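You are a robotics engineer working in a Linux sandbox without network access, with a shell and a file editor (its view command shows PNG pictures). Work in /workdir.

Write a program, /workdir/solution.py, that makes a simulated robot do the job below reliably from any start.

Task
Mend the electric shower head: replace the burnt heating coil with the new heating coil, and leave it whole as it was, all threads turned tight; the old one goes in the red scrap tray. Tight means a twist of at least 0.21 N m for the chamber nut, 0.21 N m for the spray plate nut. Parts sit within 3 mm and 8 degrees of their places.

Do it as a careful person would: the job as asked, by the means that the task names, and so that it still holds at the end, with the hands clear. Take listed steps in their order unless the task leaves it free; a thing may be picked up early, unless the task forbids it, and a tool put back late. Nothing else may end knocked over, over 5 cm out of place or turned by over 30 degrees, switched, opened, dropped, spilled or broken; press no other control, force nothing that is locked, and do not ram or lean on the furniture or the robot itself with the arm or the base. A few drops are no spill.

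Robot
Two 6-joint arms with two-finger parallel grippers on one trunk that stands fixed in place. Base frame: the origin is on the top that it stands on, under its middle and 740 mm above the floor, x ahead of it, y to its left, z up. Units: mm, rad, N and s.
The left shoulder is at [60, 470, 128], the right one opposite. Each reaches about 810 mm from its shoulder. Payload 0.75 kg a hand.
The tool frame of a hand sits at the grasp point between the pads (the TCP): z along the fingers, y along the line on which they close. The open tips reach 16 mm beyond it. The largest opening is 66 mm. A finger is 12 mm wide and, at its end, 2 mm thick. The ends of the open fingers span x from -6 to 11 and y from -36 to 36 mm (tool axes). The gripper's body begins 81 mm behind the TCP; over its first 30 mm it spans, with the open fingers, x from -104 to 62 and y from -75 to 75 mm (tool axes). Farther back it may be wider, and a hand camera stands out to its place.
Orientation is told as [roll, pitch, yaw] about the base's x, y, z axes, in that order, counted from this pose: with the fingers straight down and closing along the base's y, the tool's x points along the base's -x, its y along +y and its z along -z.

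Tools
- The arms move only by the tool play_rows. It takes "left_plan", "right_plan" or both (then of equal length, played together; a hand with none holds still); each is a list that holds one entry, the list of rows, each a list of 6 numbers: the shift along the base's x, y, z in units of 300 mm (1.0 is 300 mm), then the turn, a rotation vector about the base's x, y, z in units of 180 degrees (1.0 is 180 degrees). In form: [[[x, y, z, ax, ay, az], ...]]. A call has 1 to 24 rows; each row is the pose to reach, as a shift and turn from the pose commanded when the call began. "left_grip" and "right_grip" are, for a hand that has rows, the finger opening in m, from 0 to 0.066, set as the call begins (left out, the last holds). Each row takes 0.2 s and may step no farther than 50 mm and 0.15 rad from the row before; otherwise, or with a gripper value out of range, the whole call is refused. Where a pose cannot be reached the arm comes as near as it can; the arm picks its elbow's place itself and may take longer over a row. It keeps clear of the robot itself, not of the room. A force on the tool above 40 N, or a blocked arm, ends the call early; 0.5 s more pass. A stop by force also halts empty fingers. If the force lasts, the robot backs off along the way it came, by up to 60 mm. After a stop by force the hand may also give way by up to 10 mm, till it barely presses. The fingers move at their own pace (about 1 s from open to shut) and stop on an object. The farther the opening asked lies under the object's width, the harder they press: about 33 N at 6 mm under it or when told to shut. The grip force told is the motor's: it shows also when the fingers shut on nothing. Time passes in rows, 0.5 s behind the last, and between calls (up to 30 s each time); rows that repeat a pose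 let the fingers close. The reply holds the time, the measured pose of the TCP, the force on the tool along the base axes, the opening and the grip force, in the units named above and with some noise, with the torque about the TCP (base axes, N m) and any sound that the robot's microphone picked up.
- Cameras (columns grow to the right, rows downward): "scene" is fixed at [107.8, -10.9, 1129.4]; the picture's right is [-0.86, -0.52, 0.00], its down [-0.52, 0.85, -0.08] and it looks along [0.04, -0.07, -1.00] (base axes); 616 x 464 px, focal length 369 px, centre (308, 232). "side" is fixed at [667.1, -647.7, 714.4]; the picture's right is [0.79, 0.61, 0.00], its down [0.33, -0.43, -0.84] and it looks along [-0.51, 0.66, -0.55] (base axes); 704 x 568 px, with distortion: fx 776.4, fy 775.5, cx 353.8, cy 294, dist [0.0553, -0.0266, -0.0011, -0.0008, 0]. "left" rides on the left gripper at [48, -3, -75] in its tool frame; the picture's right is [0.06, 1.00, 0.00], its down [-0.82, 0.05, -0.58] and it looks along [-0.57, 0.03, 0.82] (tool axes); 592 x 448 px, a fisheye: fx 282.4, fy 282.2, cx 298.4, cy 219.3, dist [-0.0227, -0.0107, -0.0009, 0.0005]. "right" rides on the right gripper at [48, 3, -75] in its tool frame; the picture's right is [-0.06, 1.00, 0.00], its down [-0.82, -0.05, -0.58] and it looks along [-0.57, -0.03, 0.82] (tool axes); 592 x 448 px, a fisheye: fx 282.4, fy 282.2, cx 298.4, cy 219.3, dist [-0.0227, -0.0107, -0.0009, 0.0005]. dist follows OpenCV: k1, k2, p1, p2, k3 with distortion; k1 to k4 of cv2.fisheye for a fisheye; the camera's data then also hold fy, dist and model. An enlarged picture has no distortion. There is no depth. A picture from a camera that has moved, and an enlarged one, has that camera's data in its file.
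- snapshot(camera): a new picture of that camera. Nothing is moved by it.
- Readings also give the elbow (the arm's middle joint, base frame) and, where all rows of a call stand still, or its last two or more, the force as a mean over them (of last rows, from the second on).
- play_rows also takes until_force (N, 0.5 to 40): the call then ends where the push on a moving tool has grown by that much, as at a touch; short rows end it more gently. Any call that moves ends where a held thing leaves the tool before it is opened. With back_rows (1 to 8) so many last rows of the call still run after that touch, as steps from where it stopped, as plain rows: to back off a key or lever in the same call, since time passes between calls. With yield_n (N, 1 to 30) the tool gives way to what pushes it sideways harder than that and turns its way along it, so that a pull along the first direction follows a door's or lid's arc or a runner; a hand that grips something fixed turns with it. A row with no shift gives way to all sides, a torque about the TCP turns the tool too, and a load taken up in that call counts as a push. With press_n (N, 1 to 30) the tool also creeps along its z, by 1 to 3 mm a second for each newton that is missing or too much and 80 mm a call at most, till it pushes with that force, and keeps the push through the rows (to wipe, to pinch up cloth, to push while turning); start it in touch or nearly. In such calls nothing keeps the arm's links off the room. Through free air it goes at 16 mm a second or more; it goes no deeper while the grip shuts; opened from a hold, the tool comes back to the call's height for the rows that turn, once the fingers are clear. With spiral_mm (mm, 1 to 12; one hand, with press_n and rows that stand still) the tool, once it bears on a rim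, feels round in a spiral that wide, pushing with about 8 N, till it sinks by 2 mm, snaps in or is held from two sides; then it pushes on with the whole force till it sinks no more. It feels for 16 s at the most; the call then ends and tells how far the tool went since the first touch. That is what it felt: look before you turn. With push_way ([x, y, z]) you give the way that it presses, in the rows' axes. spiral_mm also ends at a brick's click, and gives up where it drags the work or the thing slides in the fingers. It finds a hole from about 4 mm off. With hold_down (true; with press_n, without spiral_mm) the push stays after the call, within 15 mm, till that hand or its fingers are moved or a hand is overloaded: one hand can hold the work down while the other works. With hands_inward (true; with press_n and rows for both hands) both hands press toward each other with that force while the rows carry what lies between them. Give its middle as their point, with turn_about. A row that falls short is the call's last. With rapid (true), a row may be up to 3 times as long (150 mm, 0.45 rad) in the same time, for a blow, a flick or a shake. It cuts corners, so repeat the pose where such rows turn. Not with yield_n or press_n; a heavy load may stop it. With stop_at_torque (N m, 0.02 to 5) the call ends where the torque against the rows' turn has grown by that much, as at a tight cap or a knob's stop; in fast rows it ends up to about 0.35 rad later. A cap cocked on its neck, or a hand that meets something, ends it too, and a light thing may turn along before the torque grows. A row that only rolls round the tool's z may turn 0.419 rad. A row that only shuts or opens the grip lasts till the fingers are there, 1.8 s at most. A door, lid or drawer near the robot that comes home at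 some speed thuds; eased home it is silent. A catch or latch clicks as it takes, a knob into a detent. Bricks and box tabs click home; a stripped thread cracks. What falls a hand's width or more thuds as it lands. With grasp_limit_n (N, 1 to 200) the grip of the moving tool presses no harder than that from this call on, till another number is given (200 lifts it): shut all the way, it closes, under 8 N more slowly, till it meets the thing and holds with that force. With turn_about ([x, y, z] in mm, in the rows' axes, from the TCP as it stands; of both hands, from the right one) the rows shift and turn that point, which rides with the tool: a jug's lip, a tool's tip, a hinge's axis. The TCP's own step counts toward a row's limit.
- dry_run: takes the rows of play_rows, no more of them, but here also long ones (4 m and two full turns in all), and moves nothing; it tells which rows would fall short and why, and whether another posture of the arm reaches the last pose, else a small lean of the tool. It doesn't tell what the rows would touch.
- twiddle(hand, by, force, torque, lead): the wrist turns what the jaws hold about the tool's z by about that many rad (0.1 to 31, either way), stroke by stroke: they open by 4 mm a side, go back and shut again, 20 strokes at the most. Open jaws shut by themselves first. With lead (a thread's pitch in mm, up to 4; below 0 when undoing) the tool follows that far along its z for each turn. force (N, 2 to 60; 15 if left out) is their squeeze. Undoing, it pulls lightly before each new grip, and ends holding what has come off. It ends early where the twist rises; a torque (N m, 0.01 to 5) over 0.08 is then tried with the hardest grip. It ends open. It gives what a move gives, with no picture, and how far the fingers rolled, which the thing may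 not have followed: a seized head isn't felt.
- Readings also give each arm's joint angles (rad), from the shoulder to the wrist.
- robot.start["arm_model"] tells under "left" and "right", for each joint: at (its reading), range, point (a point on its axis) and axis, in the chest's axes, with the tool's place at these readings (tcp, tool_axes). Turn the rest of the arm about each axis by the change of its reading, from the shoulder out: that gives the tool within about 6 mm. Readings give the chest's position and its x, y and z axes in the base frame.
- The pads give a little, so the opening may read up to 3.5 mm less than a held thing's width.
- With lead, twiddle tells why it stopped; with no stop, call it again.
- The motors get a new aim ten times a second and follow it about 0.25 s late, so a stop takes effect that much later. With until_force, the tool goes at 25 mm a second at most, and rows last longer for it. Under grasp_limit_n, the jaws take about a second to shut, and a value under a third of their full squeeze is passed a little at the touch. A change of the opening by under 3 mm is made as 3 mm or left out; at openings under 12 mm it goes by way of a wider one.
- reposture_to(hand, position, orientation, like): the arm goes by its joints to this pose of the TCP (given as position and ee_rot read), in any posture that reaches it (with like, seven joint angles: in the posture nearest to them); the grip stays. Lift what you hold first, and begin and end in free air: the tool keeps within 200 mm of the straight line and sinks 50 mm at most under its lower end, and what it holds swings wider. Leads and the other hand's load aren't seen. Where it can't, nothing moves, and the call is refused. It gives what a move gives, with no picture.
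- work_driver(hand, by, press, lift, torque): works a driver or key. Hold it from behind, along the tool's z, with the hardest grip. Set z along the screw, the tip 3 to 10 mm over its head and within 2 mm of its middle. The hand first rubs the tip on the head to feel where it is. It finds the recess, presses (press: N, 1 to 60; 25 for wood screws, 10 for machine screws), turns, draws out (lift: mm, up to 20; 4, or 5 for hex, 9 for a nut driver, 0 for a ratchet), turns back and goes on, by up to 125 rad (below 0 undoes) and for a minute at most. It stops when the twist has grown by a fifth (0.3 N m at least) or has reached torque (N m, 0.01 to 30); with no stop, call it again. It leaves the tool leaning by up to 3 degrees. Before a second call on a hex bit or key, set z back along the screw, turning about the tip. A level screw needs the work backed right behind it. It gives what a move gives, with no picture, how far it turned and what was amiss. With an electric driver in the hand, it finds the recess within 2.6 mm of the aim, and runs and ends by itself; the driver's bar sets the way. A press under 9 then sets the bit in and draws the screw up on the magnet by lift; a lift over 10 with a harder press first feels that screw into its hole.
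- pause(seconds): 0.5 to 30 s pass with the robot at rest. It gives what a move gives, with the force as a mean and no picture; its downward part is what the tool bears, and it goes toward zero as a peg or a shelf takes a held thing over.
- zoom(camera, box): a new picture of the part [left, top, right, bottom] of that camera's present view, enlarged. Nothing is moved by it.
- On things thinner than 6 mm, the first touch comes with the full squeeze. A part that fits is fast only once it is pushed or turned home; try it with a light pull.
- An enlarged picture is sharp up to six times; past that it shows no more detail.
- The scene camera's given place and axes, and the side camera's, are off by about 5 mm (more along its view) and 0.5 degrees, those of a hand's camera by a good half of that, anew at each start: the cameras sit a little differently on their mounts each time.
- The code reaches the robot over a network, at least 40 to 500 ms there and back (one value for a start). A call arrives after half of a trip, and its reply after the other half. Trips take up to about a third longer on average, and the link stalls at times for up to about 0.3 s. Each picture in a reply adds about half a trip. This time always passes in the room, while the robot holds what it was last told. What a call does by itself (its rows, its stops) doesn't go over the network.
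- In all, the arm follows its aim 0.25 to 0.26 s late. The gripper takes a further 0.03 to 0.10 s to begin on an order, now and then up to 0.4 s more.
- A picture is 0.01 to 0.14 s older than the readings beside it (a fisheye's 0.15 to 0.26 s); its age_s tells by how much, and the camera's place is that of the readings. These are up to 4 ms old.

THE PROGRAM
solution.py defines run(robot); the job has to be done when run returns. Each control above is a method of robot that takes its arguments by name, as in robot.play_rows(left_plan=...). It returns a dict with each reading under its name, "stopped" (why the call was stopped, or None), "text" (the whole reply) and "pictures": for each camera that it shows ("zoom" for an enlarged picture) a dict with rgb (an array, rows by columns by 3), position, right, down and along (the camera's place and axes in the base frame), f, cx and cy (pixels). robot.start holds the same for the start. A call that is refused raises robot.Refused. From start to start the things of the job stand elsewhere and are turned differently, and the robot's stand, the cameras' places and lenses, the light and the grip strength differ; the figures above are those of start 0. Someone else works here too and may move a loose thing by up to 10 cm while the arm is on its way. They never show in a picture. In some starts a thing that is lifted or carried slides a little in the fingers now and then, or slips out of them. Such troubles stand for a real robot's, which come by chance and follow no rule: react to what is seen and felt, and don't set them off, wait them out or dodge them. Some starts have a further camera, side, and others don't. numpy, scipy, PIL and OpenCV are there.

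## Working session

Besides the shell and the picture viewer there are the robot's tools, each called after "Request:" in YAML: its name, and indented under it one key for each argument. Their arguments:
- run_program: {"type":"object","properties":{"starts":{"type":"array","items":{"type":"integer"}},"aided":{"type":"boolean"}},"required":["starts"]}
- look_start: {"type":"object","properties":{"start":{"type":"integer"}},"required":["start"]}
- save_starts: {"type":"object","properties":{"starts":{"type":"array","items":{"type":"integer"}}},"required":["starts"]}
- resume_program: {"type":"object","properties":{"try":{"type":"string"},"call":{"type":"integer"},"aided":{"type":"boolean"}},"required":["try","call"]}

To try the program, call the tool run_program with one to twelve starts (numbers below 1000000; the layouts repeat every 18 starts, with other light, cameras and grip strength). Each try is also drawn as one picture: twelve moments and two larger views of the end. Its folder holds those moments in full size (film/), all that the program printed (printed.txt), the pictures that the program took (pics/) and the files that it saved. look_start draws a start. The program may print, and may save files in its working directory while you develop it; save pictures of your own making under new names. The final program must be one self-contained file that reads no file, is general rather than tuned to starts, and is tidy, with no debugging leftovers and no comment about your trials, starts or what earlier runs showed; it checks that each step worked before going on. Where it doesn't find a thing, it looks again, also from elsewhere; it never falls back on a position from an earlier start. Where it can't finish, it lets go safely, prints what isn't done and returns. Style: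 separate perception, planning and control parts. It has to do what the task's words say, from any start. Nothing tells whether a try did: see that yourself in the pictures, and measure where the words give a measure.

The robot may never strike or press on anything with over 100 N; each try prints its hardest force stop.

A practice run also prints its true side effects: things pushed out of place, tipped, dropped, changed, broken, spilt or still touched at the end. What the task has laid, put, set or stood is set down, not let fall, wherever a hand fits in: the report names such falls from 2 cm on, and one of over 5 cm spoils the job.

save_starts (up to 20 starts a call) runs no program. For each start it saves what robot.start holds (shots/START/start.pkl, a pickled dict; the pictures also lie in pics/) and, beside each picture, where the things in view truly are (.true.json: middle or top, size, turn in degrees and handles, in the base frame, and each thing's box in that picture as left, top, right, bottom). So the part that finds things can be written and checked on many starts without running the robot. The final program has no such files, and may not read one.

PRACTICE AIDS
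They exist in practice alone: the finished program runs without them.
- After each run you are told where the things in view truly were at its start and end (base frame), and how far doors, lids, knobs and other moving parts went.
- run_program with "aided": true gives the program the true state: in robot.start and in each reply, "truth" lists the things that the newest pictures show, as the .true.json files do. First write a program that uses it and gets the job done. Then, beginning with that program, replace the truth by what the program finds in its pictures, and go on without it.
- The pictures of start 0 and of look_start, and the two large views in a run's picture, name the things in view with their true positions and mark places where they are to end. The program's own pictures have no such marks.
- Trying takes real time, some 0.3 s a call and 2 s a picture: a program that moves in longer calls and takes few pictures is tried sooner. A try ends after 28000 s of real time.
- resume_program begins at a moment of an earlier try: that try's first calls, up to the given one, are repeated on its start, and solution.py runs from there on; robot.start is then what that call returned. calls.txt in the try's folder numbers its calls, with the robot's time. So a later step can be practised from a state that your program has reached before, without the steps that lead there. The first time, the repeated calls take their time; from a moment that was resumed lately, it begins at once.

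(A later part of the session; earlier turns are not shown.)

```bash
cd /workdir; cat src/10_geometry.py src/20_perception.py
```

```text
from contextlib import suppress
from dataclasses import dataclass
from functools import partial
from itertools import chain, product

import cv2
import numpy as np
from scipy import ndimage, signal
from scipy.optimize import least_squares
from scipy.spatial import cKDTree

# =============================================================================
# Geometry (mm, rad; base frame unless told otherwise)
# =============================================================================

UP = np.array([0.0, 0.0, 1.0])
FINGERS_DOWN = np.diag([-1.0, 1.0, -1.0])


class Trouble(Exception):
    """A step has failed in a way that its caller has to deal with."""


def require(condition, complaint):
    if not condition:
        raise Trouble(complaint)


def norm(v):
    return float(np.linalg.norm(v))


def radii(points):
    return np.hypot(points[..., 0], points[..., 1])


def unit(v):
    return np.asarray(v, float) / max(norm(v), 1e-12)


def wrap(angle, period=2 * np.pi):
    return (angle + period / 2) % period - period / 2


def at_height(xy, z):
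    return np.array([xy[0], xy[1], z], float)


def heading(angle):
    return np.array([np.cos(angle), np.sin(angle), 0.0])


def bearing(v):
    return float(np.arctan2(v[1], v[0]))


def turn(vector):
    """Rotation matrix of a rotation vector."""
    return cv2.Rodrigues(np.array(vector, float))[0]


def turn_vector(matrix):
    """Rotation vector of a rotation matrix."""
    skew = np.array([matrix[2, 1] - matrix[1, 2], matrix[0, 2] - matrix[2, 0], matrix[1, 0] - matrix[0, 1]]) / 2
    angle = np.arctan2(norm(skew), (np.trace(matrix) - 1) / 2)
    return unit(skew) * angle if angle < 3 else cv2.Rodrigues(matrix)[0].ravel()


def turn_onto(a, b):
    """The least rotation that takes direction a to direction b."""
    return turn(unit(np.cross(a, b)) * angle_between(a, b))


def angle_between(a, b):
    return float(np.arctan2(norm(np.cross(a, b)), np.dot(a, b)))


def orthonormal(matrix):
    u, _, v = np.linalg.svd(np.array(matrix, float))
    return u @ v


class Pose:
    """A rigid placement: origin p and axes R (as columns)."""

    def __init__(self, p, R=np.eye(3)):
        self.p, self.R = np.array(p, float), np.array(R, float)

    def __mul__(self, other):
        return Pose(self.R @ other.p + self.p, self.R @ other.R)

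    def inverse(self):
        return Pose(-self.R.T @ self.p, self.R.T)

    def apply(self, points):
        return np.asarray(points) @ self.R.T + self.p

    def shifted(self, shift):
        return Pose(self.p + shift, self.R)

    def varied(self, change):
        """Shifted by the first three numbers, and turned in place by the rotation vector that follows."""
        return Pose(self.p + change[:3], turn([*change[3:], 0][:3]) @ self.R)

    def towards(self, other, share):
        swing = turn_vector(other.R @ self.R.T)
        return Pose(self.p + share * (other.p - self.p), turn(share * swing) @ self.R)

    @property
    def axis(self):
        return self.R[:, 2]

    @property
    def tilt(self):
        return angle_between(self.axis, UP)

    @property
    def yaw(self):
        return bearing(self.R[:, 0])


def upright(point, z, yaw=0.0):
    return Pose(at_height(point, z), turn(UP * yaw))


def circle(radius, z=0.0, count=48):
    return np.array([at_height(radius * heading(2 * np.pi * k / count), z) for k in range(count)])


def tool_axes(yaw, pitch=0.0, roll=0.0):
    """Tool axes: turned by yaw from fingers-down, fingers raised forward by pitch, rolled about them."""
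    return turn(UP * yaw) @ turn([0, -pitch, 0]) @ FINGERS_DOWN @ turn(UP * roll)


class Kinematics:
    """The joint chain of one arm. In both arms, the first and last joint count anticlockwise from above."""

    JOINTS = [0, 1, 3, 4, 5, 6]

    def __init__(self, model, chest):
        self.home = Pose(np.array(model["tcp"]) + chest, orthonormal(model["tool_axes"]).T)
        self.points = np.array(model["point"])[self.JOINTS] + chest
        axes = np.array([unit(a) for a in np.array(model["axis"])[self.JOINTS]])
        forearm = self.points[4] - self.points[3]
        self.signs = np.sign([axes[0] @ UP, 1, 1, axes[3] @ forearm, 1, -axes[5] @ self.home.axis])
        self.axes = axes * self.signs[:, None]
        self.zero = self.angles(model["at"])
        self.limits = np.sort(np.array(model["range"])[self.JOINTS] * self.signs[:, None])

    def angles(self, told):
        """The six joint angles among the seven that the robot tells."""
        return np.array(told)[self.JOINTS] * self.signs

    def chain(self, q):
        """The tool's pose, and each joint's point and axis."""
        R, t = np.eye(3), np.zeros(3)
        points, axes = np.empty((6, 3)), np.empty((6, 3))
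        for i in range(6):
            points[i], axes[i] = R @ self.points[i] + t, R @ self.axes[i]
            R = R @ turn(self.axes[i] * (q[i] - self.zero[i]))
            t = points[i] - R @ self.points[i]
        return Pose(t, R) * self.home, points, axes

    def forward(self, q):
        return self.chain(q)[0]

    def jacobian(self, q):
        pose, points, axes = self.chain(q)
        return pose, np.vstack([np.cross(axes, pose.p - points).T, axes.T])

    def inverse(self, goal, seed):
        """Joint angles near the seed that give the pose, or None."""
        q = np.array(seed, float)
        weights = np.array([1, 1, 1, 300, 300, 300.0])
        for _ in range(60):
            pose, jacobian = self.jacobian(q)
            error = np.r_[goal.p - pose.p, turn_vector(goal.R @ pose.R.T)] * weights
            if np.abs(error).max() < 1e-3:
                return q
            jacobian = jacobian * weights[:, None]
            step = np.linalg.solve(jacobian.T @ jacobian + np.eye(6), jacobian.T @ error)
            q += step / max(1.0, np.abs(step).max() / 0.4)
            q[2] = max(q[2], 0.2)
        return None

    def allows(self, q, margin=0.06):
        """Whether the joints are within their ranges and the elbow is clearly bent."""
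        return (q is not None and q[2] > 0.25 + margin
                and bool(np.all((q > self.limits[:, 0] + margin) & (q < self.limits[:, 1] - margin))))


class View:
    """A picture with its lens and the camera's pose (x right, y down, z along the view)."""

    def __init__(self, picture):
        self.rgb = np.ascontiguousarray(picture["rgb"], np.uint8)
        self.pose = Pose(picture["position"], orthonormal([picture["right"], picture["down"], picture["along"]]).T)
        self.focal = np.array([picture["f"], picture.get("fy", picture["f"])], float)
        self.centre = np.array([picture["cx"], picture["cy"]], float) - 0.5
        self.model = picture.get("model")
        self.dist = np.array(picture.get("dist", []), float)
        self.size = np.array(self.rgb.shape[1::-1])

    def _fisheye_gain(self, theta):
        return 1 + sum(k * theta ** (2 * i + 2) for i, k in enumerate(self.dist))

    def project_local(self, points):
        points = np.asarray(points, float)
        if self.model == "fisheye":
            radius = np.hypot(points[..., :1], points[..., 1:2]) + 1e-12
            theta = np.arctan2(radius, points[..., 2:])
            flat = points[..., :2] * theta * self._fisheye_gain(np.minimum(theta, 1.4)) / radius
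        else:
            flat = points[..., :2] / np.maximum(points[..., 2:], 1e-3)
            if self.dist.size:
                square = np.minimum((flat ** 2).sum(-1, keepdims=True), 1.0)
                flat = flat * (1 + self.dist[0] * square + self.dist[1] * square ** 2)
        return flat * self.focal + self.centre

    def project(self, points):
        return self.project_local((np.asarray(points, float) - self.pose.p) @ self.pose.R)

    def rays(self, pixels):
        flat = (np.asarray(pixels, float) - self.centre) / self.focal
        radius = np.linalg.norm(flat, axis=-1, keepdims=True) + 1e-12
        if self.model == "fisheye":
            theta = radius
            for _ in range(6):
                theta = radius / self._fisheye_gain(theta)
        else:
            gain = 1 + self.dist[0] * radius ** 2 + self.dist[1] * radius ** 4 if self.dist.size else 1
            theta = np.arctan(radius / gain)
        return np.concatenate([flat * np.sin(theta) / radius, np.cos(theta)], -1) @ self.pose.R.T

    def on_plane(self, rays, plane, z=0.0):
        """Where rays meet the level z of a pose, in that pose's axes."""
        origin, rays = plane.inverse().apply(self.pose.p), rays @ plane.R
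        return origin + rays * (z - origin[2]) / np.minimum(rays[..., 2:], -1e-3)

    def levelled(self, point, z):
        """The point at height z that is seen in line with this one."""
        return self.on_plane(point - self.pose.p, Pose(np.zeros(3)), z)

    def sample(self, image, points):
        """An image of this view at a table of points; zero outside the picture."""
        pixels = self.project(points).astype(np.float32)
        return cv2.remap(image, pixels[..., 0], pixels[..., 1], cv2.INTER_LINEAR)

    def shows(self, pixels, margin=2):
        return np.all((pixels >= margin) & (pixels <= self.size - 1 - margin), axis=-1)

    def scale_at(self, point):
        """Pixels per mm at a point."""
        ray = np.asarray(point) - self.pose.p
        across = unit(np.cross(ray, self.pose.R[:, 1]))
        return norm(self.project(point + across) - self.project(point))

    def box_round(self, centre, radius):
        """The part of the picture that holds a ball, as zoom takes it."""
        pixel, half = self.project(centre), radius * self.scale_at(centre)
        low = np.clip(pixel - half, 0, self.size - 20)
        high = np.clip(pixel + half, low + 19, self.size - 1)
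        return [float(v) for v in (*low, *high)]


# =============================================================================
# Perception
# =============================================================================

# Hue range (degrees), least saturation, and range of brightness
COLOURS = {"red": (-20, 9, 0.45, 40, 255), "orange": (10, 62, 0.25, 70, 255), "brass": (20, 65, 0.3, 25, 255),
           "blue": (180, 240, 0.2, 30, 255), "brown": (-15, 45, 0.12, 8, 190), "black": (0, 360, 0.0, 0, 125)}
FIT_UNITS = np.array([1, 1, 1, 0.01, 0.01, 0.01])


def without_warm_cast(rgb):
    """A picture (0 to 1) whose greys are made neutral, if the light has tinged them orange."""
    greys = rgb[(rgb.min(-1) > 0.7 * rgb.max(-1)) & (rgb.max(-1) < 0.95) & (rgb.max(-1) > 0.2)]
    cast = np.median(greys[:, :1] / greys, 0) if len(greys) else np.ones(3)
    return np.minimum(rgb * np.maximum(cast, 1), 1).astype(np.float32)


def colour_mask(view, colour):
    first, last, saturation, dark, bright = COLOURS[colour]
    hsv = cv2.cvtColor(without_warm_cast(cv2.GaussianBlur(view.rgb, (3, 3), 0) / 255), cv2.COLOR_RGB2HSV)
    return (((hsv[..., 0] - first) % 360 <= last - first) & (hsv[..., 1] >= saturation)
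            & (hsv[..., 2] * 255 >= dark) & (hsv[..., 2] * 255 <= bright + 0.5)).astype(np.float32)


def log_image(view, blur):
    """The picture with equal steps for equal contrasts, blurred by so many pixels."""
    return np.log(cv2.GaussianBlur(view.rgb.astype(np.float32), (0, 0), max(blur, 0.5)) + 15)


def square(half, step):
    """A level table of points round the origin."""
    steps = np.arange(-int(half / step), int(half / step) + 1) * step
    return np.stack([*np.meshgrid(steps, steps), np.zeros((len(steps),) * 2)], -1)


def mean_over(image, patch):
    """The mean of an image over a patch that is laid on each of its cells."""
    return cv2.filter2D(image, -1, (patch / patch.sum()).astype(np.float32), borderType=cv2.BORDER_CONSTANT)


def circle_votes(view, points, step, radius):
    """For each of a table of points, how much of a circle about it runs along edges: up to 1."""
    flat = view.sample(log_image(view, 0.6 * step * view.scale_at(points.mean((0, 1)))), points)
    dy, dx = np.gradient(flat, axis=(0, 1))
    edge = ((dx + 1j * dy) ** 2).sum(-1) / ((dx ** 2 + dy ** 2).sum(-1) + 0.004)
    around = square(radius + 2 * step, step)
    ring = np.maximum(1.2 - np.abs(radii(around) - radius) / step, 0)
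    kernel = ring / ring.sum() * np.exp(-2j * np.arctan2(around[..., 1], around[..., 0]))
    return signal.fftconvolve(edge, kernel, "same").real


# --- parts with holes

def find_dark_dots(view, width):
    """Centres of dark dots, about so many pixels wide, on a light ground."""
    grey = cv2.cvtColor(view.rgb, cv2.COLOR_RGB2GRAY)
    size = int(max(7, 2 * width)) | 1
    ground = cv2.morphologyEx(grey, cv2.MORPH_CLOSE, np.ones((size, size), np.uint8))
    depth = 1 - grey / np.maximum(ground, 1.0)
    least = 0.14 if width < 5 else 0.45
    count, labels, stats, _ = cv2.connectedComponentsWithStats(((depth > least) & (ground > 45)).astype(np.uint8))
    kept = [i for i in range(1, count) if max(stats[i, 2:4]) < size and stats[i, 4] > 0.15 * width ** 2]
    if not kept:
        return np.empty((0, 2))
    weights = np.clip(depth - least + 0.1, 0, 0.5 if width < 5 else 0.2)
    return np.array(ndimage.center_of_mass(weights, ndimage.grey_dilation(labels, 3), kept))[:, ::-1]


def match_holes(view, holes, guess, reach):
    """A pattern of holes near a guessed pose: its part's pose, and the holes matched (points, pixels); or None."""
    model, rings, level = holes.points, np.array(holes.rings), -holes.under_top
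    enough = max(5, len(model) // 3)
    dots = find_dark_dots(view, holes.width * view.scale_at(guess.apply([0, 0, level])))
    dots = dots[radii(view.on_plane(view.rays(dots), guess, level)) < reach + 1.2 * rings[-1]]
    if len(dots) < enough:
        return None
    rays = view.rays(dots)

    def flat(pose):
        return view.on_plane(rays, pose, level)

    def ring_error(points, scale=1.0):
        return radii(points) / scale - rings[np.abs(radii(points)[..., None] / scale - rings).argmin(-1)]

    centres = square(reach, 1.5).reshape(-1, 3)
    crowd = cKDTree(flat(guess)).query_ball_point(centres, 1.15 * rings[-1], return_length=True)
    centres = centres[crowd >= min(crowd.max(), 1.5 * enough)]
    offsets = flat(guess)[None] - centres[:, None]
    score, scale = max((((1 / (1 + ring_error(offsets, scale) ** 2)).sum(1), scale)
                        for scale in np.arange(0.88, 1.13, 0.03)), key=lambda vote: vote[0].max())
    centre = guess.apply(centres[score.argmax()] + level * UP)
    pose = Pose(view.pose.p + (centre - view.pose.p) / scale - level * guess.axis, guess.R)
    for softness in (1.0, 0.3):
        pose = pose.varied(least_squares(lambda x: np.r_[ring_error(flat(pose.varied(x))), 3 * x[3:]], np.zeros(6),
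                                         loss="cauchy", f_scale=softness, x_scale=FIT_UNITS, max_nfev=25).x)
    tree, points = cKDTree(model), flat(pose)
    spin = min(np.radians(np.arange(-45, 45, 0.5)),
               key=lambda angle: np.minimum(tree.query(points @ turn(UP * angle))[0], 3).sum())
    pose = Pose(pose.p, pose.R @ turn(UP * spin))
    for tolerance in (1.2 + 0.15 * holes.width, 0.7):
        miss, index = tree.query(flat(pose))
        good = miss < tolerance
        if good.sum() < enough:
            return None
        points, pixels = model[index[good]], dots[good]
        pose = pose.varied(least_squares(lambda x: (view.project(pose.varied(x).apply(points)) - pixels).ravel(),
                                         np.zeros(6), loss="soft_l1", f_scale=0.3, x_scale=FIT_UNITS, max_nfev=25).x)
    return pose, points, pixels


# --- parts with round edges

def edge_points(view, image, pose, radius, z, window):
    """The rays to the strongest edges within a window on each side of a circle."""
    outward = circle(1, 0, int(np.clip(5 * radius, 24, 120)))
    offsets = np.linspace(-window, window, 25)
    points = pose.apply(outward[:, None] * (radius + offsets)[:, None] + UP * z)
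    slope = np.linalg.norm(np.gradient(view.sample(image, points), offsets, axis=1), axis=2)
    peaks = (slope[:, 1:-1] >= slope[:, 2:]) & (slope[:, 1:-1] > slope[:, :-2])
    strength = peaks * slope[:, 1:-1]
    best = (strength * np.exp(-(offsets[1:-1] / window) ** 2)).argmax(1)
    rows = np.arange(len(best))
    found = (strength[rows, best] > 0.1) & view.shows(view.project(points[:, 12]), 4)
    return view.rays(view.project(points[rows, best + 1][found])), len(best)


def fit_edges(view, edges, guess, spread):
    """Lay circles on a picture's edges; gives the pose and the share of the first circle that was found."""
    image, change = log_image(view, 0.2 * view.scale_at(guess.p)), np.zeros(5)
    for window in (2.0, 1.2, 0.7):
        found = [edge_points(view, image, guess.varied(change), radius, z, window) for radius, z in edges]

        def misses(x):
            return [radii(view.on_plane(rays, guess.varied(x), z)) - radius
                    for (rays, _), (radius, z) in zip(found, edges)]

        def cost(x):
            miss = np.concatenate(misses(x)) / (0.25 * window)
            return np.r_[np.sign(miss) * np.sqrt(np.log1p(miss ** 2)), x / spread]

        change = least_squares(cost, change, x_scale=FIT_UNITS[:5], max_nfev=15).x
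    return guess.varied(change), float((np.abs(misses(change)[0]) < 0.3 + 0.004 * edges[0][0]).sum() / found[0][1])


def match_edges(view, part, guess, reach, rise, tilt):
    """A part's round top near a guessed pose, or None."""
    radius = part.edges[0][0]
    step = max(0.035 * radius, 0.7 / view.scale_at(guess.p))
    grid, face = square(reach + radius + 4 * step, step), radii(square(radius, step))
    paint = colour_mask(view, part.colour) if part.colour else np.ones(view.size[::-1], np.float32)
    candidates = []
    for lift in np.linspace(-rise, rise, 2 * int(rise / 4) + 1) * (rise >= 4):
        points = guess.apply(grid + UP * lift)
        likeness = mean_over(view.sample(paint, points), (face > 0.5 * radius) & (face < 0.9 * radius))
        if part in COVERS:  # glare may hide the colour, but not the bore
            likeness = np.maximum(likeness, 2.5 * circle_votes(view, points, step, part.edges[1][0]) - 1.3)
        votes = circle_votes(view, points, step, radius) * likeness * (radii(grid) <= reach)
        candidates.append((votes.max(), Pose(points.reshape(-1, 3)[votes.argmax()], guess.R)))
    votes, pose = max(candidates, key=lambda candidate: candidate[0])
    least_votes, least_share = (0.15, 0.45) if part is BODY else (0.23, 0.66)
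    if votes < least_votes:
        return None
    pose, share = fit_edges(view, part.edges, pose, np.array([3, 3, 3, tilt, tilt]))
    return pose if share > least_share else None


def find_part(view, part, guess, reach, rise=0.0, tilt=0.005):
    """A part's pose, sought so far beside and above or below a guess, and about so much tilted from it; or None."""
    if not view.shows(view.project(guess.p), -reach * view.scale_at(guess.p)):
        return None
    if part.holes is None:
        pose = match_edges(view, part, guess, reach, rise, tilt)
    else:
        pose = (match_holes(view, part.holes, guess, reach) or [None])[0]
    if pose is None or abs(np.dot(pose.p - guess.p, guess.axis)) > rise + 8:
        return None
    return pose if angle_between(pose.axis, guess.axis) < 0.3 else None


def find_tip(view, guess):
    """The tip of the upright stud within a few mm of a guess at its height, or None."""
    step, grid, level = 0.1, square(11, 0.1), Pose(guess)
    near = square(5, step)
    outline = view.on_plane(view.rays(view.project(STUD_END + guess)), level)[:, :2]
    inside = np.zeros(near.shape[:2], np.uint8)
    cv2.fillConvexPoly(inside, cv2.convexHull(np.round(outline / step + len(near) // 2).astype(np.int32)), 1)
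    outside = ndimage.distance_transform_edt(inside == 0) * step
    brass = view.sample(colour_mask(view, "brass"), grid + guess)
    score = (mean_over(brass, inside * (radii(near) < 4))
             - mean_over(brass, (outside > 0) & (outside < 1.2) & (radii(near) < 4))) * (radii(grid) < 5)
    return guess + grid.reshape(-1, 3)[score.argmax()] if score.max() > 0.7 else None


# --- wide views

def peaks(score, points, apart, least):
    """The points at a score's local maxima, best first."""
    rows, columns = np.nonzero((score == ndimage.maximum_filter(score, apart)) & (score > least))
    order = np.argsort(-score[rows, columns])
    return list(points[rows[order], columns[order]])


def find_heads(view, middle, half):
    """Places where a white disc bears a black nut, likeliest first."""
    step = 3.0
    grid, around = square(half, step) + middle, radii(square(50, step))
    light = log_image(view, 0.5).min(-1)
    face = view.sample(light, grid + UP * (PLATE.top - PLATE.holes.under_top))
    nut = view.sample(light, grid + UP * PLATE_NUT.top)
    band = (around > 30) & (around < 47)
    white = mean_over(face, band)
    mottle = np.sqrt(np.maximum(mean_over(face ** 2, band) - white ** 2, 0))
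    contrast = np.minimum(white - mean_over(nut, (around > 3) & (around < 12)), 1.0) - 2 * mottle
    rim = circle_votes(view, grid + UP * (PLATE.top - PLATE.holes.under_top), step, 53)
    return [at_height(p, 0) for p in peaks(np.minimum(contrast, 2 * rim), grid, 15, 0.2)[:3]]


def find_pipe(views, stud):
    """The bearing of the pipe from the stud, or None."""
    bearings = np.radians(np.arange(360.0))
    along = np.stack([np.cos(bearings), np.sin(bearings), 0 * bearings], -1)[:, None]
    across, lengths = np.cross(UP, along), np.linspace(72, PIPE_END - 4, 12)[:, None]
    score = 0
    for view in views:
        light = log_image(view, 0.5).min(-1)

        def strip(offset):
            return view.sample(light, at_height(stud, PIPE_HEIGHT) + lengths * along + offset * across)

        middle = np.min([strip(offset) for offset in (-7, 0, 7)], 0)
        flanks = [strip(side * (PIPE_RADIUS + 5)) for side in (-1, 1)]
        score = score + np.clip(middle - np.max(flanks, 0), 0, 0.4).mean(1) * (np.min(flanks, (0, 2)) > 3.5)
    score = ndimage.gaussian_filter1d(score, 2.0, mode="wrap") / len(views)
    return wrap(bearings[score.argmax()]) if score.max() > 0.08 else None


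def find_patches(view, colour, z, middle, half, step=2.0):
    """Patches of a colour as they would lie at height z: their smallest rectangles, and the area in that colour."""
    grid = square(half, step) + at_height(middle, z)
    mask = (view.sample(colour_mask(view, colour), grid) > 0.5).astype(np.uint8)
    count, labels = cv2.connectedComponents(cv2.morphologyEx(mask, cv2.MORPH_CLOSE, np.ones((5, 5), np.uint8)))
    patches = []
    for label in range(1, count):
        points = grid[(labels == label) & (mask > 0)][:, :2].astype(np.float32)
        if len(points) * step ** 2 > 200:
            centre, sides, angle = cv2.minAreaRect(points)
            patches.append((at_height(centre, z), np.array(sides), np.radians(angle), len(points) * step ** 2))
    return patches


def find_tray(view, middle, half):
    """The tray's middle, with x along its longer side; or None."""
    for centre, sides, angle, area in find_patches(view, "red", TRAY_HEIGHT, middle, half):
        if 85 < sides.min() < 125 and 110 < sides.max() < 160 and area > 0.6 * sides.prod():
            return Pose(at_height(centre, 0), turn(UP * (angle + np.pi / 2 * sides.argmax())))
    return None


def find_places(view, part, middle, half):
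    """Middles of the patches that have a part's colour and size, nearest first."""
    places = [centre for centre, sides, _, area in find_patches(view, part.colour, part.height / 2, middle, half)
              if 1.3 * part.radius < sides.min() and sides.max() < 2.4 * part.radius + part.height
              and area > 0.3 * sides.prod()]
    return sorted(places, key=lambda place: radii(place - middle))


def coil_pixels(view, middle):
    """The orange pixels round a place, without those of the floor, which may show beside the table; or None if
    they are as dull as the burnt coil."""
    scale, centre = view.scale_at(middle), view.project(middle)
    size = int(3 * scale) | 1
    mask = cv2.morphologyEx(colour_mask(view, "orange").astype(np.uint8), cv2.MORPH_OPEN, np.ones((3, 3)))
    far = cv2.circle(mask.copy(), centre.astype(int).tolist(), int(44 * scale), 0, -1)
    for outline in cv2.findContours(cv2.dilate(far, np.ones((size, size))), cv2.RETR_EXTERNAL,
                                    cv2.CHAIN_APPROX_SIMPLE)[0]:
        if not view.shows(outline[:, 0]).all():
            cv2.fillConvexPoly(mask, cv2.convexHull(outline), 0)
    count, labels, stats, centres = cv2.connectedComponentsWithStats(cv2.dilate(mask, np.ones((size, size))))
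    near = np.linalg.norm(centres - centre, axis=1) < 32 * scale
    blob = (near & (stats[:, 4] > 8 * size ** 2))[labels] & (mask > 0)
    return np.argwhere(blob)[:, ::-1] if blob.any() and np.percentile(np.ptp(view.rgb[blob], axis=1), 75) > 85 else None


def fit_coil(views, middle):
    """The new coil's pose, standing or not, from its outline in views from two sides; or None."""
    directions = circle(1, 0, 24)[:, :2].T
    blobs = [coil_pixels(view, middle) for view in views]
    if any(blob is None for blob in blobs):
        return None
    outlines = [(pixels @ directions).max(0) for pixels in blobs]

    def misfit(x, start):
        points = start.varied(x).apply(COIL_FLANGES + UP * NEW_COIL.height / 2)
        return np.concatenate([((view.project(points) @ directions).max(0) - outline) / view.scale_at(middle)
                               for view, outline in zip(views, outlines)])

    def best_from(starts):
        fits = [(least_squares(misfit, np.zeros(6), args=(start,), loss="soft_l1", f_scale=0.5, x_scale=FIT_UNITS,
                               max_nfev=30), start) for start in starts]
        fit, start = min(fits, key=lambda pair: pair[0].cost)
        return start.varied(fit.x), np.abs(fit.fun).mean()

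    pose, _ = best_from(Pose(middle, turn_onto(UP, axis)) for axis in (UP, *circle(1, 0, 4), -UP + [0.1, 0, 0]))
    pose, miss = best_from((pose, Pose(pose.p, pose.R @ turn([np.pi, 0, 0]))))
    return Pose(pose.p + pose.axis * NEW_COIL.height / 2, turn_onto(UP, pose.axis)) if miss < 0.65 else None


def bare_table(view, points, step):
    """Which of a table of points are seen to lie on the wide, plain grey table top."""
    image = log_image(view, 0.8)
    flat = view.sample(image, points)
    grey = flat.mean(-1)
    lines = np.abs(cv2.Laplacian(image.mean(-1), -1, ksize=3))
    plain = ((np.hypot(*np.gradient(grey, step)) < 0.02) & (view.sample(cv2.dilate(lines, None), points) < 0.15)
             & (np.ptp(flat, axis=-1) < 0.3) & (grey > 4.0) & view.shows(view.project(points)))
    labels, count = ndimage.label(ndimage.binary_opening(plain, iterations=2))
    areas = np.bincount(labels.ravel()) * step ** 2
    areas[0] = 0
    shades = np.array(ndimage.median(grey, labels, np.arange(count + 1)))
    return ((areas > 20000) & (np.abs(shades - shades[areas.argmax()]) < 0.2))[labels]
```

```bash
cd /workdir; ls runs | tail -30; for s in 36 37 38 39 40 41 42 43 44 45 46 47; do echo "== $s"; cut -c1-200 runs/033_start$s/printed.txt | head -24; wc -l runs/033_start$s/calls.txt; done
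```

```text
026_start9
027_start2
028_start10
028_start11
028_start12
028_start15
028_start16
028_start18
028_start2
028_start22
028_start35
028_start5
028_start7
028_start8
029_start2
030_start16
031_start16
032_start16
033_start36
033_start37
033_start38
033_start39
033_start40
033_start41
033_start42
033_start43
033_start44
033_start45
033_start46
033_start47
== 36
While trying to take off the chamber: the right hand was stopped: stopped in row 7 (right hand): the held thing left the tool; the commanded pose is now the measured one
The chamber nut is tight: 0.32 N m.
The spray plate nut is tight: 0.34 N m.
The shower head is mended.
782 runs/033_start36/calls.txt
== 37
The chamber nut is tight: 0.43 N m.
The spray plate nut is tight: 0.38 N m.
The shower head is mended.
637 runs/033_start37/calls.txt
== 38
The chamber nut is tight: 0.42 N m.
The spray plate nut is tight: 0.32 N m.
The shower head is mended.
757 runs/033_start38/calls.txt
== 39
The chamber nut is tight: 0.47 N m.
The spray plate nut is tight: 0.35 N m.
The shower head is mended.
641 runs/033_start39/calls.txt
== 40
While trying to put the burnt coil in the scrap tray: the burnt coil isn't to be seen
The chamber nut is tight: 0.39 N m.
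The spray plate nut is tight: 0.31 N m.
The shower head is mended.
762 runs/033_start40/calls.txt
== 41
While trying to take off the chamber: the left hand was stopped: stopped in row 9 (left hand): the held thing left the tool; the commanded pose is now the measured one
While trying to put the burnt coil in the scrap tray: the right hand was stopped: stopped in row 5 (right hand): the held thing left the tool; the commanded pose is now the measured one
The chamber nut is tight: 0.40 N m.
While trying to put the spreader bowl back: the left hand was stopped: stopped in row 8 (left hand): the held thing left the tool; the commanded pose is now the measured one
The spray plate nut is tight: 0.40 N m.
The shower head is mended.
784 runs/033_start41/calls.txt
== 42
The chamber nut is tight: 0.41 N m.
The spray plate nut is tight: 0.36 N m.
The shower head is mended.
678 runs/033_start42/calls.txt
== 43
The chamber nut is tight: 0.33 N m.
The spray plate nut is tight: 0.32 N m.
The shower head is mended.
732 runs/033_start43/calls.txt
== 44
While trying to take off the chamber: the left hand was stopped: stopped in row 6 (left hand): the held thing left the tool; the commanded pose is now the measured one
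The chamber nut is tight: 0.39 N m.
The spray plate nut is tight: 0.32 N m.
The shower head is mended.
751 runs/033_start44/calls.txt
== 45
The chamber nut is tight: 0.36 N m.
The spray plate nut is tight: 0.37 N m.
The shower head is mended.
655 runs/033_start45/calls.txt
== 46
While trying to take off the chamber nut: the chamber nut has slipped out
While trying to take off the chamber nut: the chamber nut can't be turned
While trying to take off the chamber nut: the left hand was stopped: stopped in row 5 (left hand): the held thing left the tool; the commanded pose is now the measured one
While trying to take off the chamber nut: the chamber nut can't be turned
Not done: take off the chamber nut; take off the chamber; put the burnt coil in the scrap tray; fit the new coil; put the chamber back; put the chamber nut back; tighten the chamber nut; put the sprea
351 runs/033_start46/calls.txt
== 47
The chamber nut is tight: 0.41 N m.
While trying to put the spray plate nut back: the left hand can't reach [-44. -87. 190.]
While trying to put the spray plate nut back: the left hand can't reach [ 91. -96. 190.]
While trying to put the spray plate nut back: the left hand can't reach [ 89. -96. 190.]
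While trying to put the spray plate nut back: the left hand can't reach [ 97. -95. 190.]
Not done: put the spray plate nut back; tighten the spray plate nut; put the head back in its place
826 runs/033_start47/calls.txt
```

```bash
cd /workdir; cat dev/dev.py | grep -v STATE_B64 | head -150; ls tools dev exp; cat tools/mk.sh; cat tools/ed.py; cat tools/lib.py; cat tools/data.py
```

```text
# ---- development logging
import pickle as _pk, traceback as _tb, io as _io, base64 as _b64, zlib as _zl, functools as _ft, time as _time
np.set_printoptions(suppress=True, precision=1, linewidth=250)
FIRST, LAST, EXTRA, PRE = 0, 99, None, None
VIEWS = {}; STACK = []
NAMES = {BODY: 'shower head body', OLD_COIL: 'burnt heating coil', NEW_COIL: 'new heating coil', CHAMBER: 'heating chamber',
         CHAMBER_NUT: 'chamber nut', BOWL: 'spreader bowl', PLATE: 'spray plate', PLATE_NUT: 'spray plate nut'}
def _s(x):
    if isinstance(x, Pose): return '<%.1f %.1f %.1f y%.0f t%.1f>' % (*x.p, np.degrees(x.yaw), np.degrees(min(x.tilt, np.pi - x.tilt) if abs(x.axis[2]) > 0.9 else x.tilt))
    if isinstance(x, Part): return x.name
    if isinstance(x, Arm): return x.side[0].upper()
    if isinstance(x, View): return 'view'
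    if isinstance(x, (float, np.floating)): return '%.3g' % x if abs(x) < 10 else '%.1f' % x
    if isinstance(x, np.ndarray): return '[' + ' '.join('%.1f' % v for v in x.ravel()[:8]) + ']'
    if isinstance(x, list) and len(x) > 4: return '..'
    if isinstance(x, (list, tuple)): return '(' + ','.join(map(_s, x[:4])) + ')'
    if isinstance(x, (Repair, Lookout, Bench)): return ''
    return str(x)[:40]
def _t(part):
    t = REC.truth.get(NAMES.get(part, part))
    if not t: return ''
    c = np.array(t['centre'], float)
    if part is BODY: c = c - 23 * heading(np.radians(t['yaw'] + 90))
    return '{%s %.0f %.0f %s y%.0f t%s%s}' % (t['name'].split()[-1] if part not in (OLD_COIL, NEW_COIL) else t['name'].split()[0], c[0], c[1], '-'.join('%.0f' % z for z in t['foot_top_z']),
        wrap(t['yaw'] + 90 * (part is BODY), 360), t['tilt'], '' if t['n'] == REC.n else ' old%d' % (REC.n - t['n']))
def _arm(a): return '%s@%s w%.0f' % (a.side[0].upper(), _s(a.pose), a.width)
def _trace(owner, name, after=None, enter=False):
    f = getattr(owner, name) if owner else globals()[name]
    @_ft.wraps(f)
    def g(*a, **k):
        head = name + '(' + ' '.join(filter(None, [*map(_s, a), *('%s=%s' % (x, _s(y)) for x, y in k.items())])) + ')'
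        if enter: say('>' + head)
        STACK.append(name); t0 = _time.process_time()
        try: r = f(*a, **k)
        except Trouble as e:
            STACK.pop(); say('!' + name, e); raise
        STACK.pop(); dt = _time.process_time() - t0
        if after is not False: say(name if enter else head, '' if r is None else '= ' + _s(r), after(*a) if after else '', 'cpu%.0f' % dt if dt > 2 and not owner else '')
        return r
    if owner: setattr(owner, name, g)
    else: globals()[name] = g
_trace(None, 'find_part', lambda v, p, *a: _t(p))
for _n in ('find_tip', 'find_pipe', 'find_heads'): _trace(None, _n, lambda *a: _t(BODY))
for _n in ('find_places', 'fit_coil'): _trace(None, _n, lambda *a: _t(NEW_COIL))
_trace(None, 'find_tray', lambda *a: _t('red scrap tray'))
_trace(Bench, 'free_spot')
_trace(Arm, 'reach', lambda a, *w: 'miss %s' % _s(a.pose.p - w[-1].p))
_trace(Arm, 'can_reach')
_trace(Arm, 'clasp', lambda a, *r: _arm(a) + ' ' + _t(BODY))
_trace(Arm, 'bear_down', lambda a, *r: _arm(a) + ' f' + _s(np.array(REC.last[a.side + '_force'])) + ' ' + a.heard[-8:] + _t(BODY))
_trace(Arm, 'reach_from_side', lambda a, *r: 'q' + _s(a.q))
_trace(Arm, 'restate_aim', lambda a: _arm(a))
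_trace(Arm, 'let_go', lambda a: _arm(a))
_trace(Lookout, 'calibrate', lambda s, a, *r: _s(s.head) + ' q%s foot%s cam%s' % (_s(a.calibration.errors[:6] * 1000), _s(a.calibration.errors[6:9]), _s(a.calibration.errors[12:])) + _t(BODY))
_trace(Repair, 'carry_head', lambda s, *r: _s(s.seen.head) + _t(BODY), True)
_trace(Repair, 'comes_free', lambda s, a: _arm(a) + _t(BODY))
_trace(Repair, 'set_down', lambda s, a, *r: _arm(a), True)
_trace(Repair, 'thread_on', lambda s, a: _arm(a), True)
_trace(Repair, 'wind_back', lambda s, *r: _arm(s.worker) + _t(BODY) + ''.join(_t(p) for p in (PLATE_NUT, CHAMBER_NUT) if REC.truth.get(NAMES[p], {}).get('n') == REC.n))
_trace(Repair, 'turns_tight', lambda s, nut, *r: ' '.join('%.0f' % (100 * t) for t in TWISTS[-34:]) + _t(nut) + _t(BODY))
_trace(Repair, 'unload', None, True)
_fit = Calibration.fit
def _logged_fit(self, sightings, *a):
    r = _fit(self, sightings, *a); say('fit', len(sightings), len(sightings[-1][2]), _s(r)); return r
Calibration.fit = _logged_fit
_nudge = Arm.nudge
def _logged_nudge(self, goal, point=np.zeros(3), *a, **k):
    before = self.pose.apply(point); _nudge(self, goal, point, *a, **k)
    if k.get('touching'): say('peck from', _s(before), 'to', _s(self.pose.apply(point)), 'goal', _s(goal.apply(point)), _t(self.load), _t(BODY))
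Arm.nudge = _logged_nudge
TWISTS = []
_roll = Arm.roll
def _logged_roll(self, to, *a, **k):
    r = _roll(self, to, *a, **k)
    if STACK[-1:] == ['turns_tight']: TWISTS.append(-self.twist)
    elif 'stop_at_torque' in k or k.get('grip') == 0: TWISTS.clear(); say('stroke', r, _arm(self), 'q6 %.2f tw %.2f' % (self.q[5], self.twist), _t(BODY))
    return r
Arm.roll = _logged_roll
_look = Arm.look
def _logged_look(self, box=None):
    v = _look(self, box)
    VIEWS[REC.n] = dict(tag=REC.task + ' / ' + ' '.join(STACK), side=self.side, zoom=box is not None, pose=(v.pose.p, v.pose.R), tool=(self.pose.p, self.pose.R), opening=self.width,
                        truth={k: t for k, t in REC.truth.items() if t['n'] == REC.n})
    return v
Arm.look = _logged_look
class _Rec:
    def __init__(s, robot):
        s._r = robot; s.start = s.last = robot.start; s.Refused = robot.Refused; s.log = []; s.n = 0; s.f = open('trace.txt', 'w'); s.truth = {}; s.t = robot.start.get('time_s', 0); s.task = ''
        s._truth(robot.start)
    def _truth(s, r):
        for t in r.get('truth') or []: s.truth[t['name']] = dict(t, n=s.n)
    def say(s, *a):
        print(f'[{s.n} {s.t:.0f}s]', *[x for x in a if not (isinstance(x, str) and x == '')], file=s.f, flush=True)
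    def __getattr__(s, name):
        if name.startswith('__'): raise AttributeError(name)
        def f(**kw):
            try:
                r = getattr(s._r, name)(**kw)
            except s.Refused as e:
                s.say('  <%s> REFUSED' % name, str(e)[:300]); raise
            s.n += 1; s._truth(r); s.t = r.get('time_s', s.t)
            if 'left_force' in r: s.last = r
            pics = {k: {a: b for a, b in p.items() if a != 'rgb'} for k, p in r.get('pictures', {}).items()}
            s.log.append((s.n, name, kw, {**{k: v for k, v in r.items() if k != 'pictures'}, 'pictures': pics}))
            x = [l for l in r['text'].split('\n') if l and not l.startswith(('left_', 'right_', 'chest', 'time_s', 'left joints', 'right joints', 'taken', 'stops so far', 'stopped')) and 'it has an f' not in l and 'every row is' not in l]
            if x or r['stopped']: s.say('  <%s>' % name, (r['stopped'] or '').split('; the commanded')[0], str(x)[:200] if x else '', '/'.join(STACK))
            return r
        return f
    def dump(s):
        _pk.dump(VIEWS, open('views.pkl', 'wb'))
        _pk.dump(dict(log=s.log, start={k: v for k, v in s.start.items() if k != 'pictures'}), open('log.pkl', 'wb'))
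class _P(_pk.Pickler):
    def persistent_id(s, o):
        if o is REC: return 'REC'
        if isinstance(o, type) and globals().get(o.__name__) is o and o.__module__ == Pose.__module__: return 'cls:' + o.__name__
        if isinstance(o, Part): return 'cls:' + next(k for k in ('BODY', 'OLD_COIL', 'NEW_COIL', 'CHAMBER', 'CHAMBER_NUT', 'BOWL', 'PLATE', 'PLATE_NUT') if globals()[k] is o)
        if isinstance(o, np.ndarray) and o.size > 150000: return 'none'
        if isinstance(o, np.ndarray) and o.shape == Bench().points.shape: return 'grid'
class _U(_pk.Unpickler):
    def persistent_load(s, i):
        return REC if i == 'REC' else None if i == 'none' else Bench().points if i == 'grid' else globals()[i[4:]]
def stash(label, obj):
    with open(f'state_{REC.n:04d}_{label}.pkl', 'wb') as f: _P(f).dump((REC.n, REC.truth, obj))
def restore():
    REC.truth = {**truth, **REC.truth}
    return obj
def run(robot):
    global say, REC
    REC = _Rec(robot); say = REC.say
    try:
        def logged(index, task, step):
            def f():
                REC.task = task; say('=====', index, task); del STACK[:]
                try: step()
                except Trouble as e: say('##### TROUBLE', e); raise
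                stash('step%d' % (index + 1), repair)
            return task, f
        steps = [logged(i, *s) for i, s in enumerate(repair.steps())][FIRST:LAST]
        repair.carry_out(([logged(97, 'pre', lambda: PRE(repair))] if PRE else []) + steps + ([logged(98, 'extra', lambda: EXTRA(repair))] if EXTRA else []))
        say('end cpu %.0f' % _time.process_time())
    except Exception:
        say(_tb.format_exc()[-1500:]); print(_tb.format_exc().strip().split('\n')[-1])
    finally:
        REC.dump()
dev:
dev.py
mock.py

exp:
base.py
common.py
dev.py
e1.py
e10.py
e11.py
e12.py
e13.py
e14.py
e2.py
e20.py
e3.py
e4.py
e5.py
e6.py
e7.py
e8.py
e9.py
flow.py

tools:
aimat.py
calls.py
cam.py
data.py
ed.py
kin.py
lib.py
mk.sh
mont.py
plate.py
prof.py
ps.py
shots.py
t_bench.py
t_cand.py
t_coil.py
t_events.py
t_parts.py
t_reg.py
t_sat.py
t_share.py
t_stop.py
t_tight.py
t_wide.py
tr.sh
#!/bin/bash
# mk.sh "start faults" ... : run mocks two at a time
cd /workdir
printf '%s\n' "$@" | OMP_NUM_THREADS=1 xargs -P 2 -I{} sh -c 'python3 dev/mock.py {} > "/tmp/mock_{}.txt" 2>&1'
for a in "$@"; do echo "--- $a"; tail -7 "/tmp/mock_$a.txt" | cut -c1-230 | sed "s/'tips-table': (3, [0-9]*), //"; done
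def sub(f,a,b,n=1):
    f={'G':'10_geometry','T':'15_parts','P':'20_perception','C':'30_calibration','N':'40_planning','A':'50_arm','L':'60_lookout','R':'70_repair'}.get(f,f)
    f=f if '/' in f else f'/workdir/src/{f}.py'
    s=open(f).read(); assert s.count(a)>=1,(f,a)
    if n==1: assert s.count(a)==1,(f,a,s.count(a))
    open(f,'w').write(s.replace(a,b))
import glob, json, pickle, numpy as np
from PIL import Image
np.set_printoptions(suppress=True, precision=2, linewidth=200)
for _f in sorted(glob.glob('/workdir/src/*.py')): exec(compile(open(_f).read(), _f, 'exec'))
def load(path):
    p=json.load(open(path.replace('.png','.json'))); p['rgb']=np.array(Image.open(path).convert('RGB')); return p
def told(r,side):
    roll,pitch,yaw=r[side+'_ee_rot']
    return Pose(r[side+'_position'],turn([0,0,yaw])@turn([0,pitch,0])@turn([roll,0,0])@FINGERS_DOWN)
exec(open('/workdir/tools/lib.py').read())
import os
def views(run, tag=None):
    """calibrated views of a run"""
    V=pickle.load(open(f'/workdir/runs/{run}/views.pkl','rb'))
    files=[f for f in sorted(glob.glob(f'/workdir/runs/{run}/pics/*.png'),key=lambda f:int(os.path.basename(f).split('_')[0])) if not os.path.basename(f).startswith('000_') and 'scene' not in f and 'side' not in f]
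    files=files[-len(V):] if len(files)==len(V)+1 else files
    assert len(files)==len(V),(run,len(files),len(V))
    out=[]
    for f,(n,d) in zip(files,sorted(V.items())):
        if tag and not any(d['tag'].startswith(t) for t in ([tag] if isinstance(tag,str) else tag)): continue
        v=View(load(f)); v.pose=Pose(*d['pose']); v.tool=Pose(*d['tool']); v.opening=d['opening']; v.truth=d['truth']; v.tag=d['tag']; v.n=n; v.file=f; v.side=d['side']; v.zoom=d['zoom']; v.run=run
        out.append(v)
    return out
RUNS=[os.path.basename(os.path.dirname(f)) for f in sorted(glob.glob('/workdir/runs/*/views.pkl'))]
def sheet(ims,out,cols=4,w=400,labels=None):
    rows=(len(ims)+cols-1)//cols; hs=[int(i.shape[0]*w/i.shape[1]) for i in ims]; h=min(max(hs),w)
    M=np.zeros((rows*h,cols*w,3),np.uint8)
    for j,im in enumerate(ims):
        s=min(w/im.shape[1],h/im.shape[0]); im=cv2.resize(im if im.ndim==3 else np.dstack([im]*3),None,fx=s,fy=s,interpolation=cv2.INTER_AREA)[:h,:w].copy()
        if labels: cv2.putText(im,labels[j],(4,14),0,0.45,(255,0,255),1,cv2.LINE_AA)
        M[(j//cols)*h:(j//cols)*h+im.shape[0],(j%cols)*w:(j%cols)*w+im.shape[1]]=im
    Image.fromarray(M).save(out)
```

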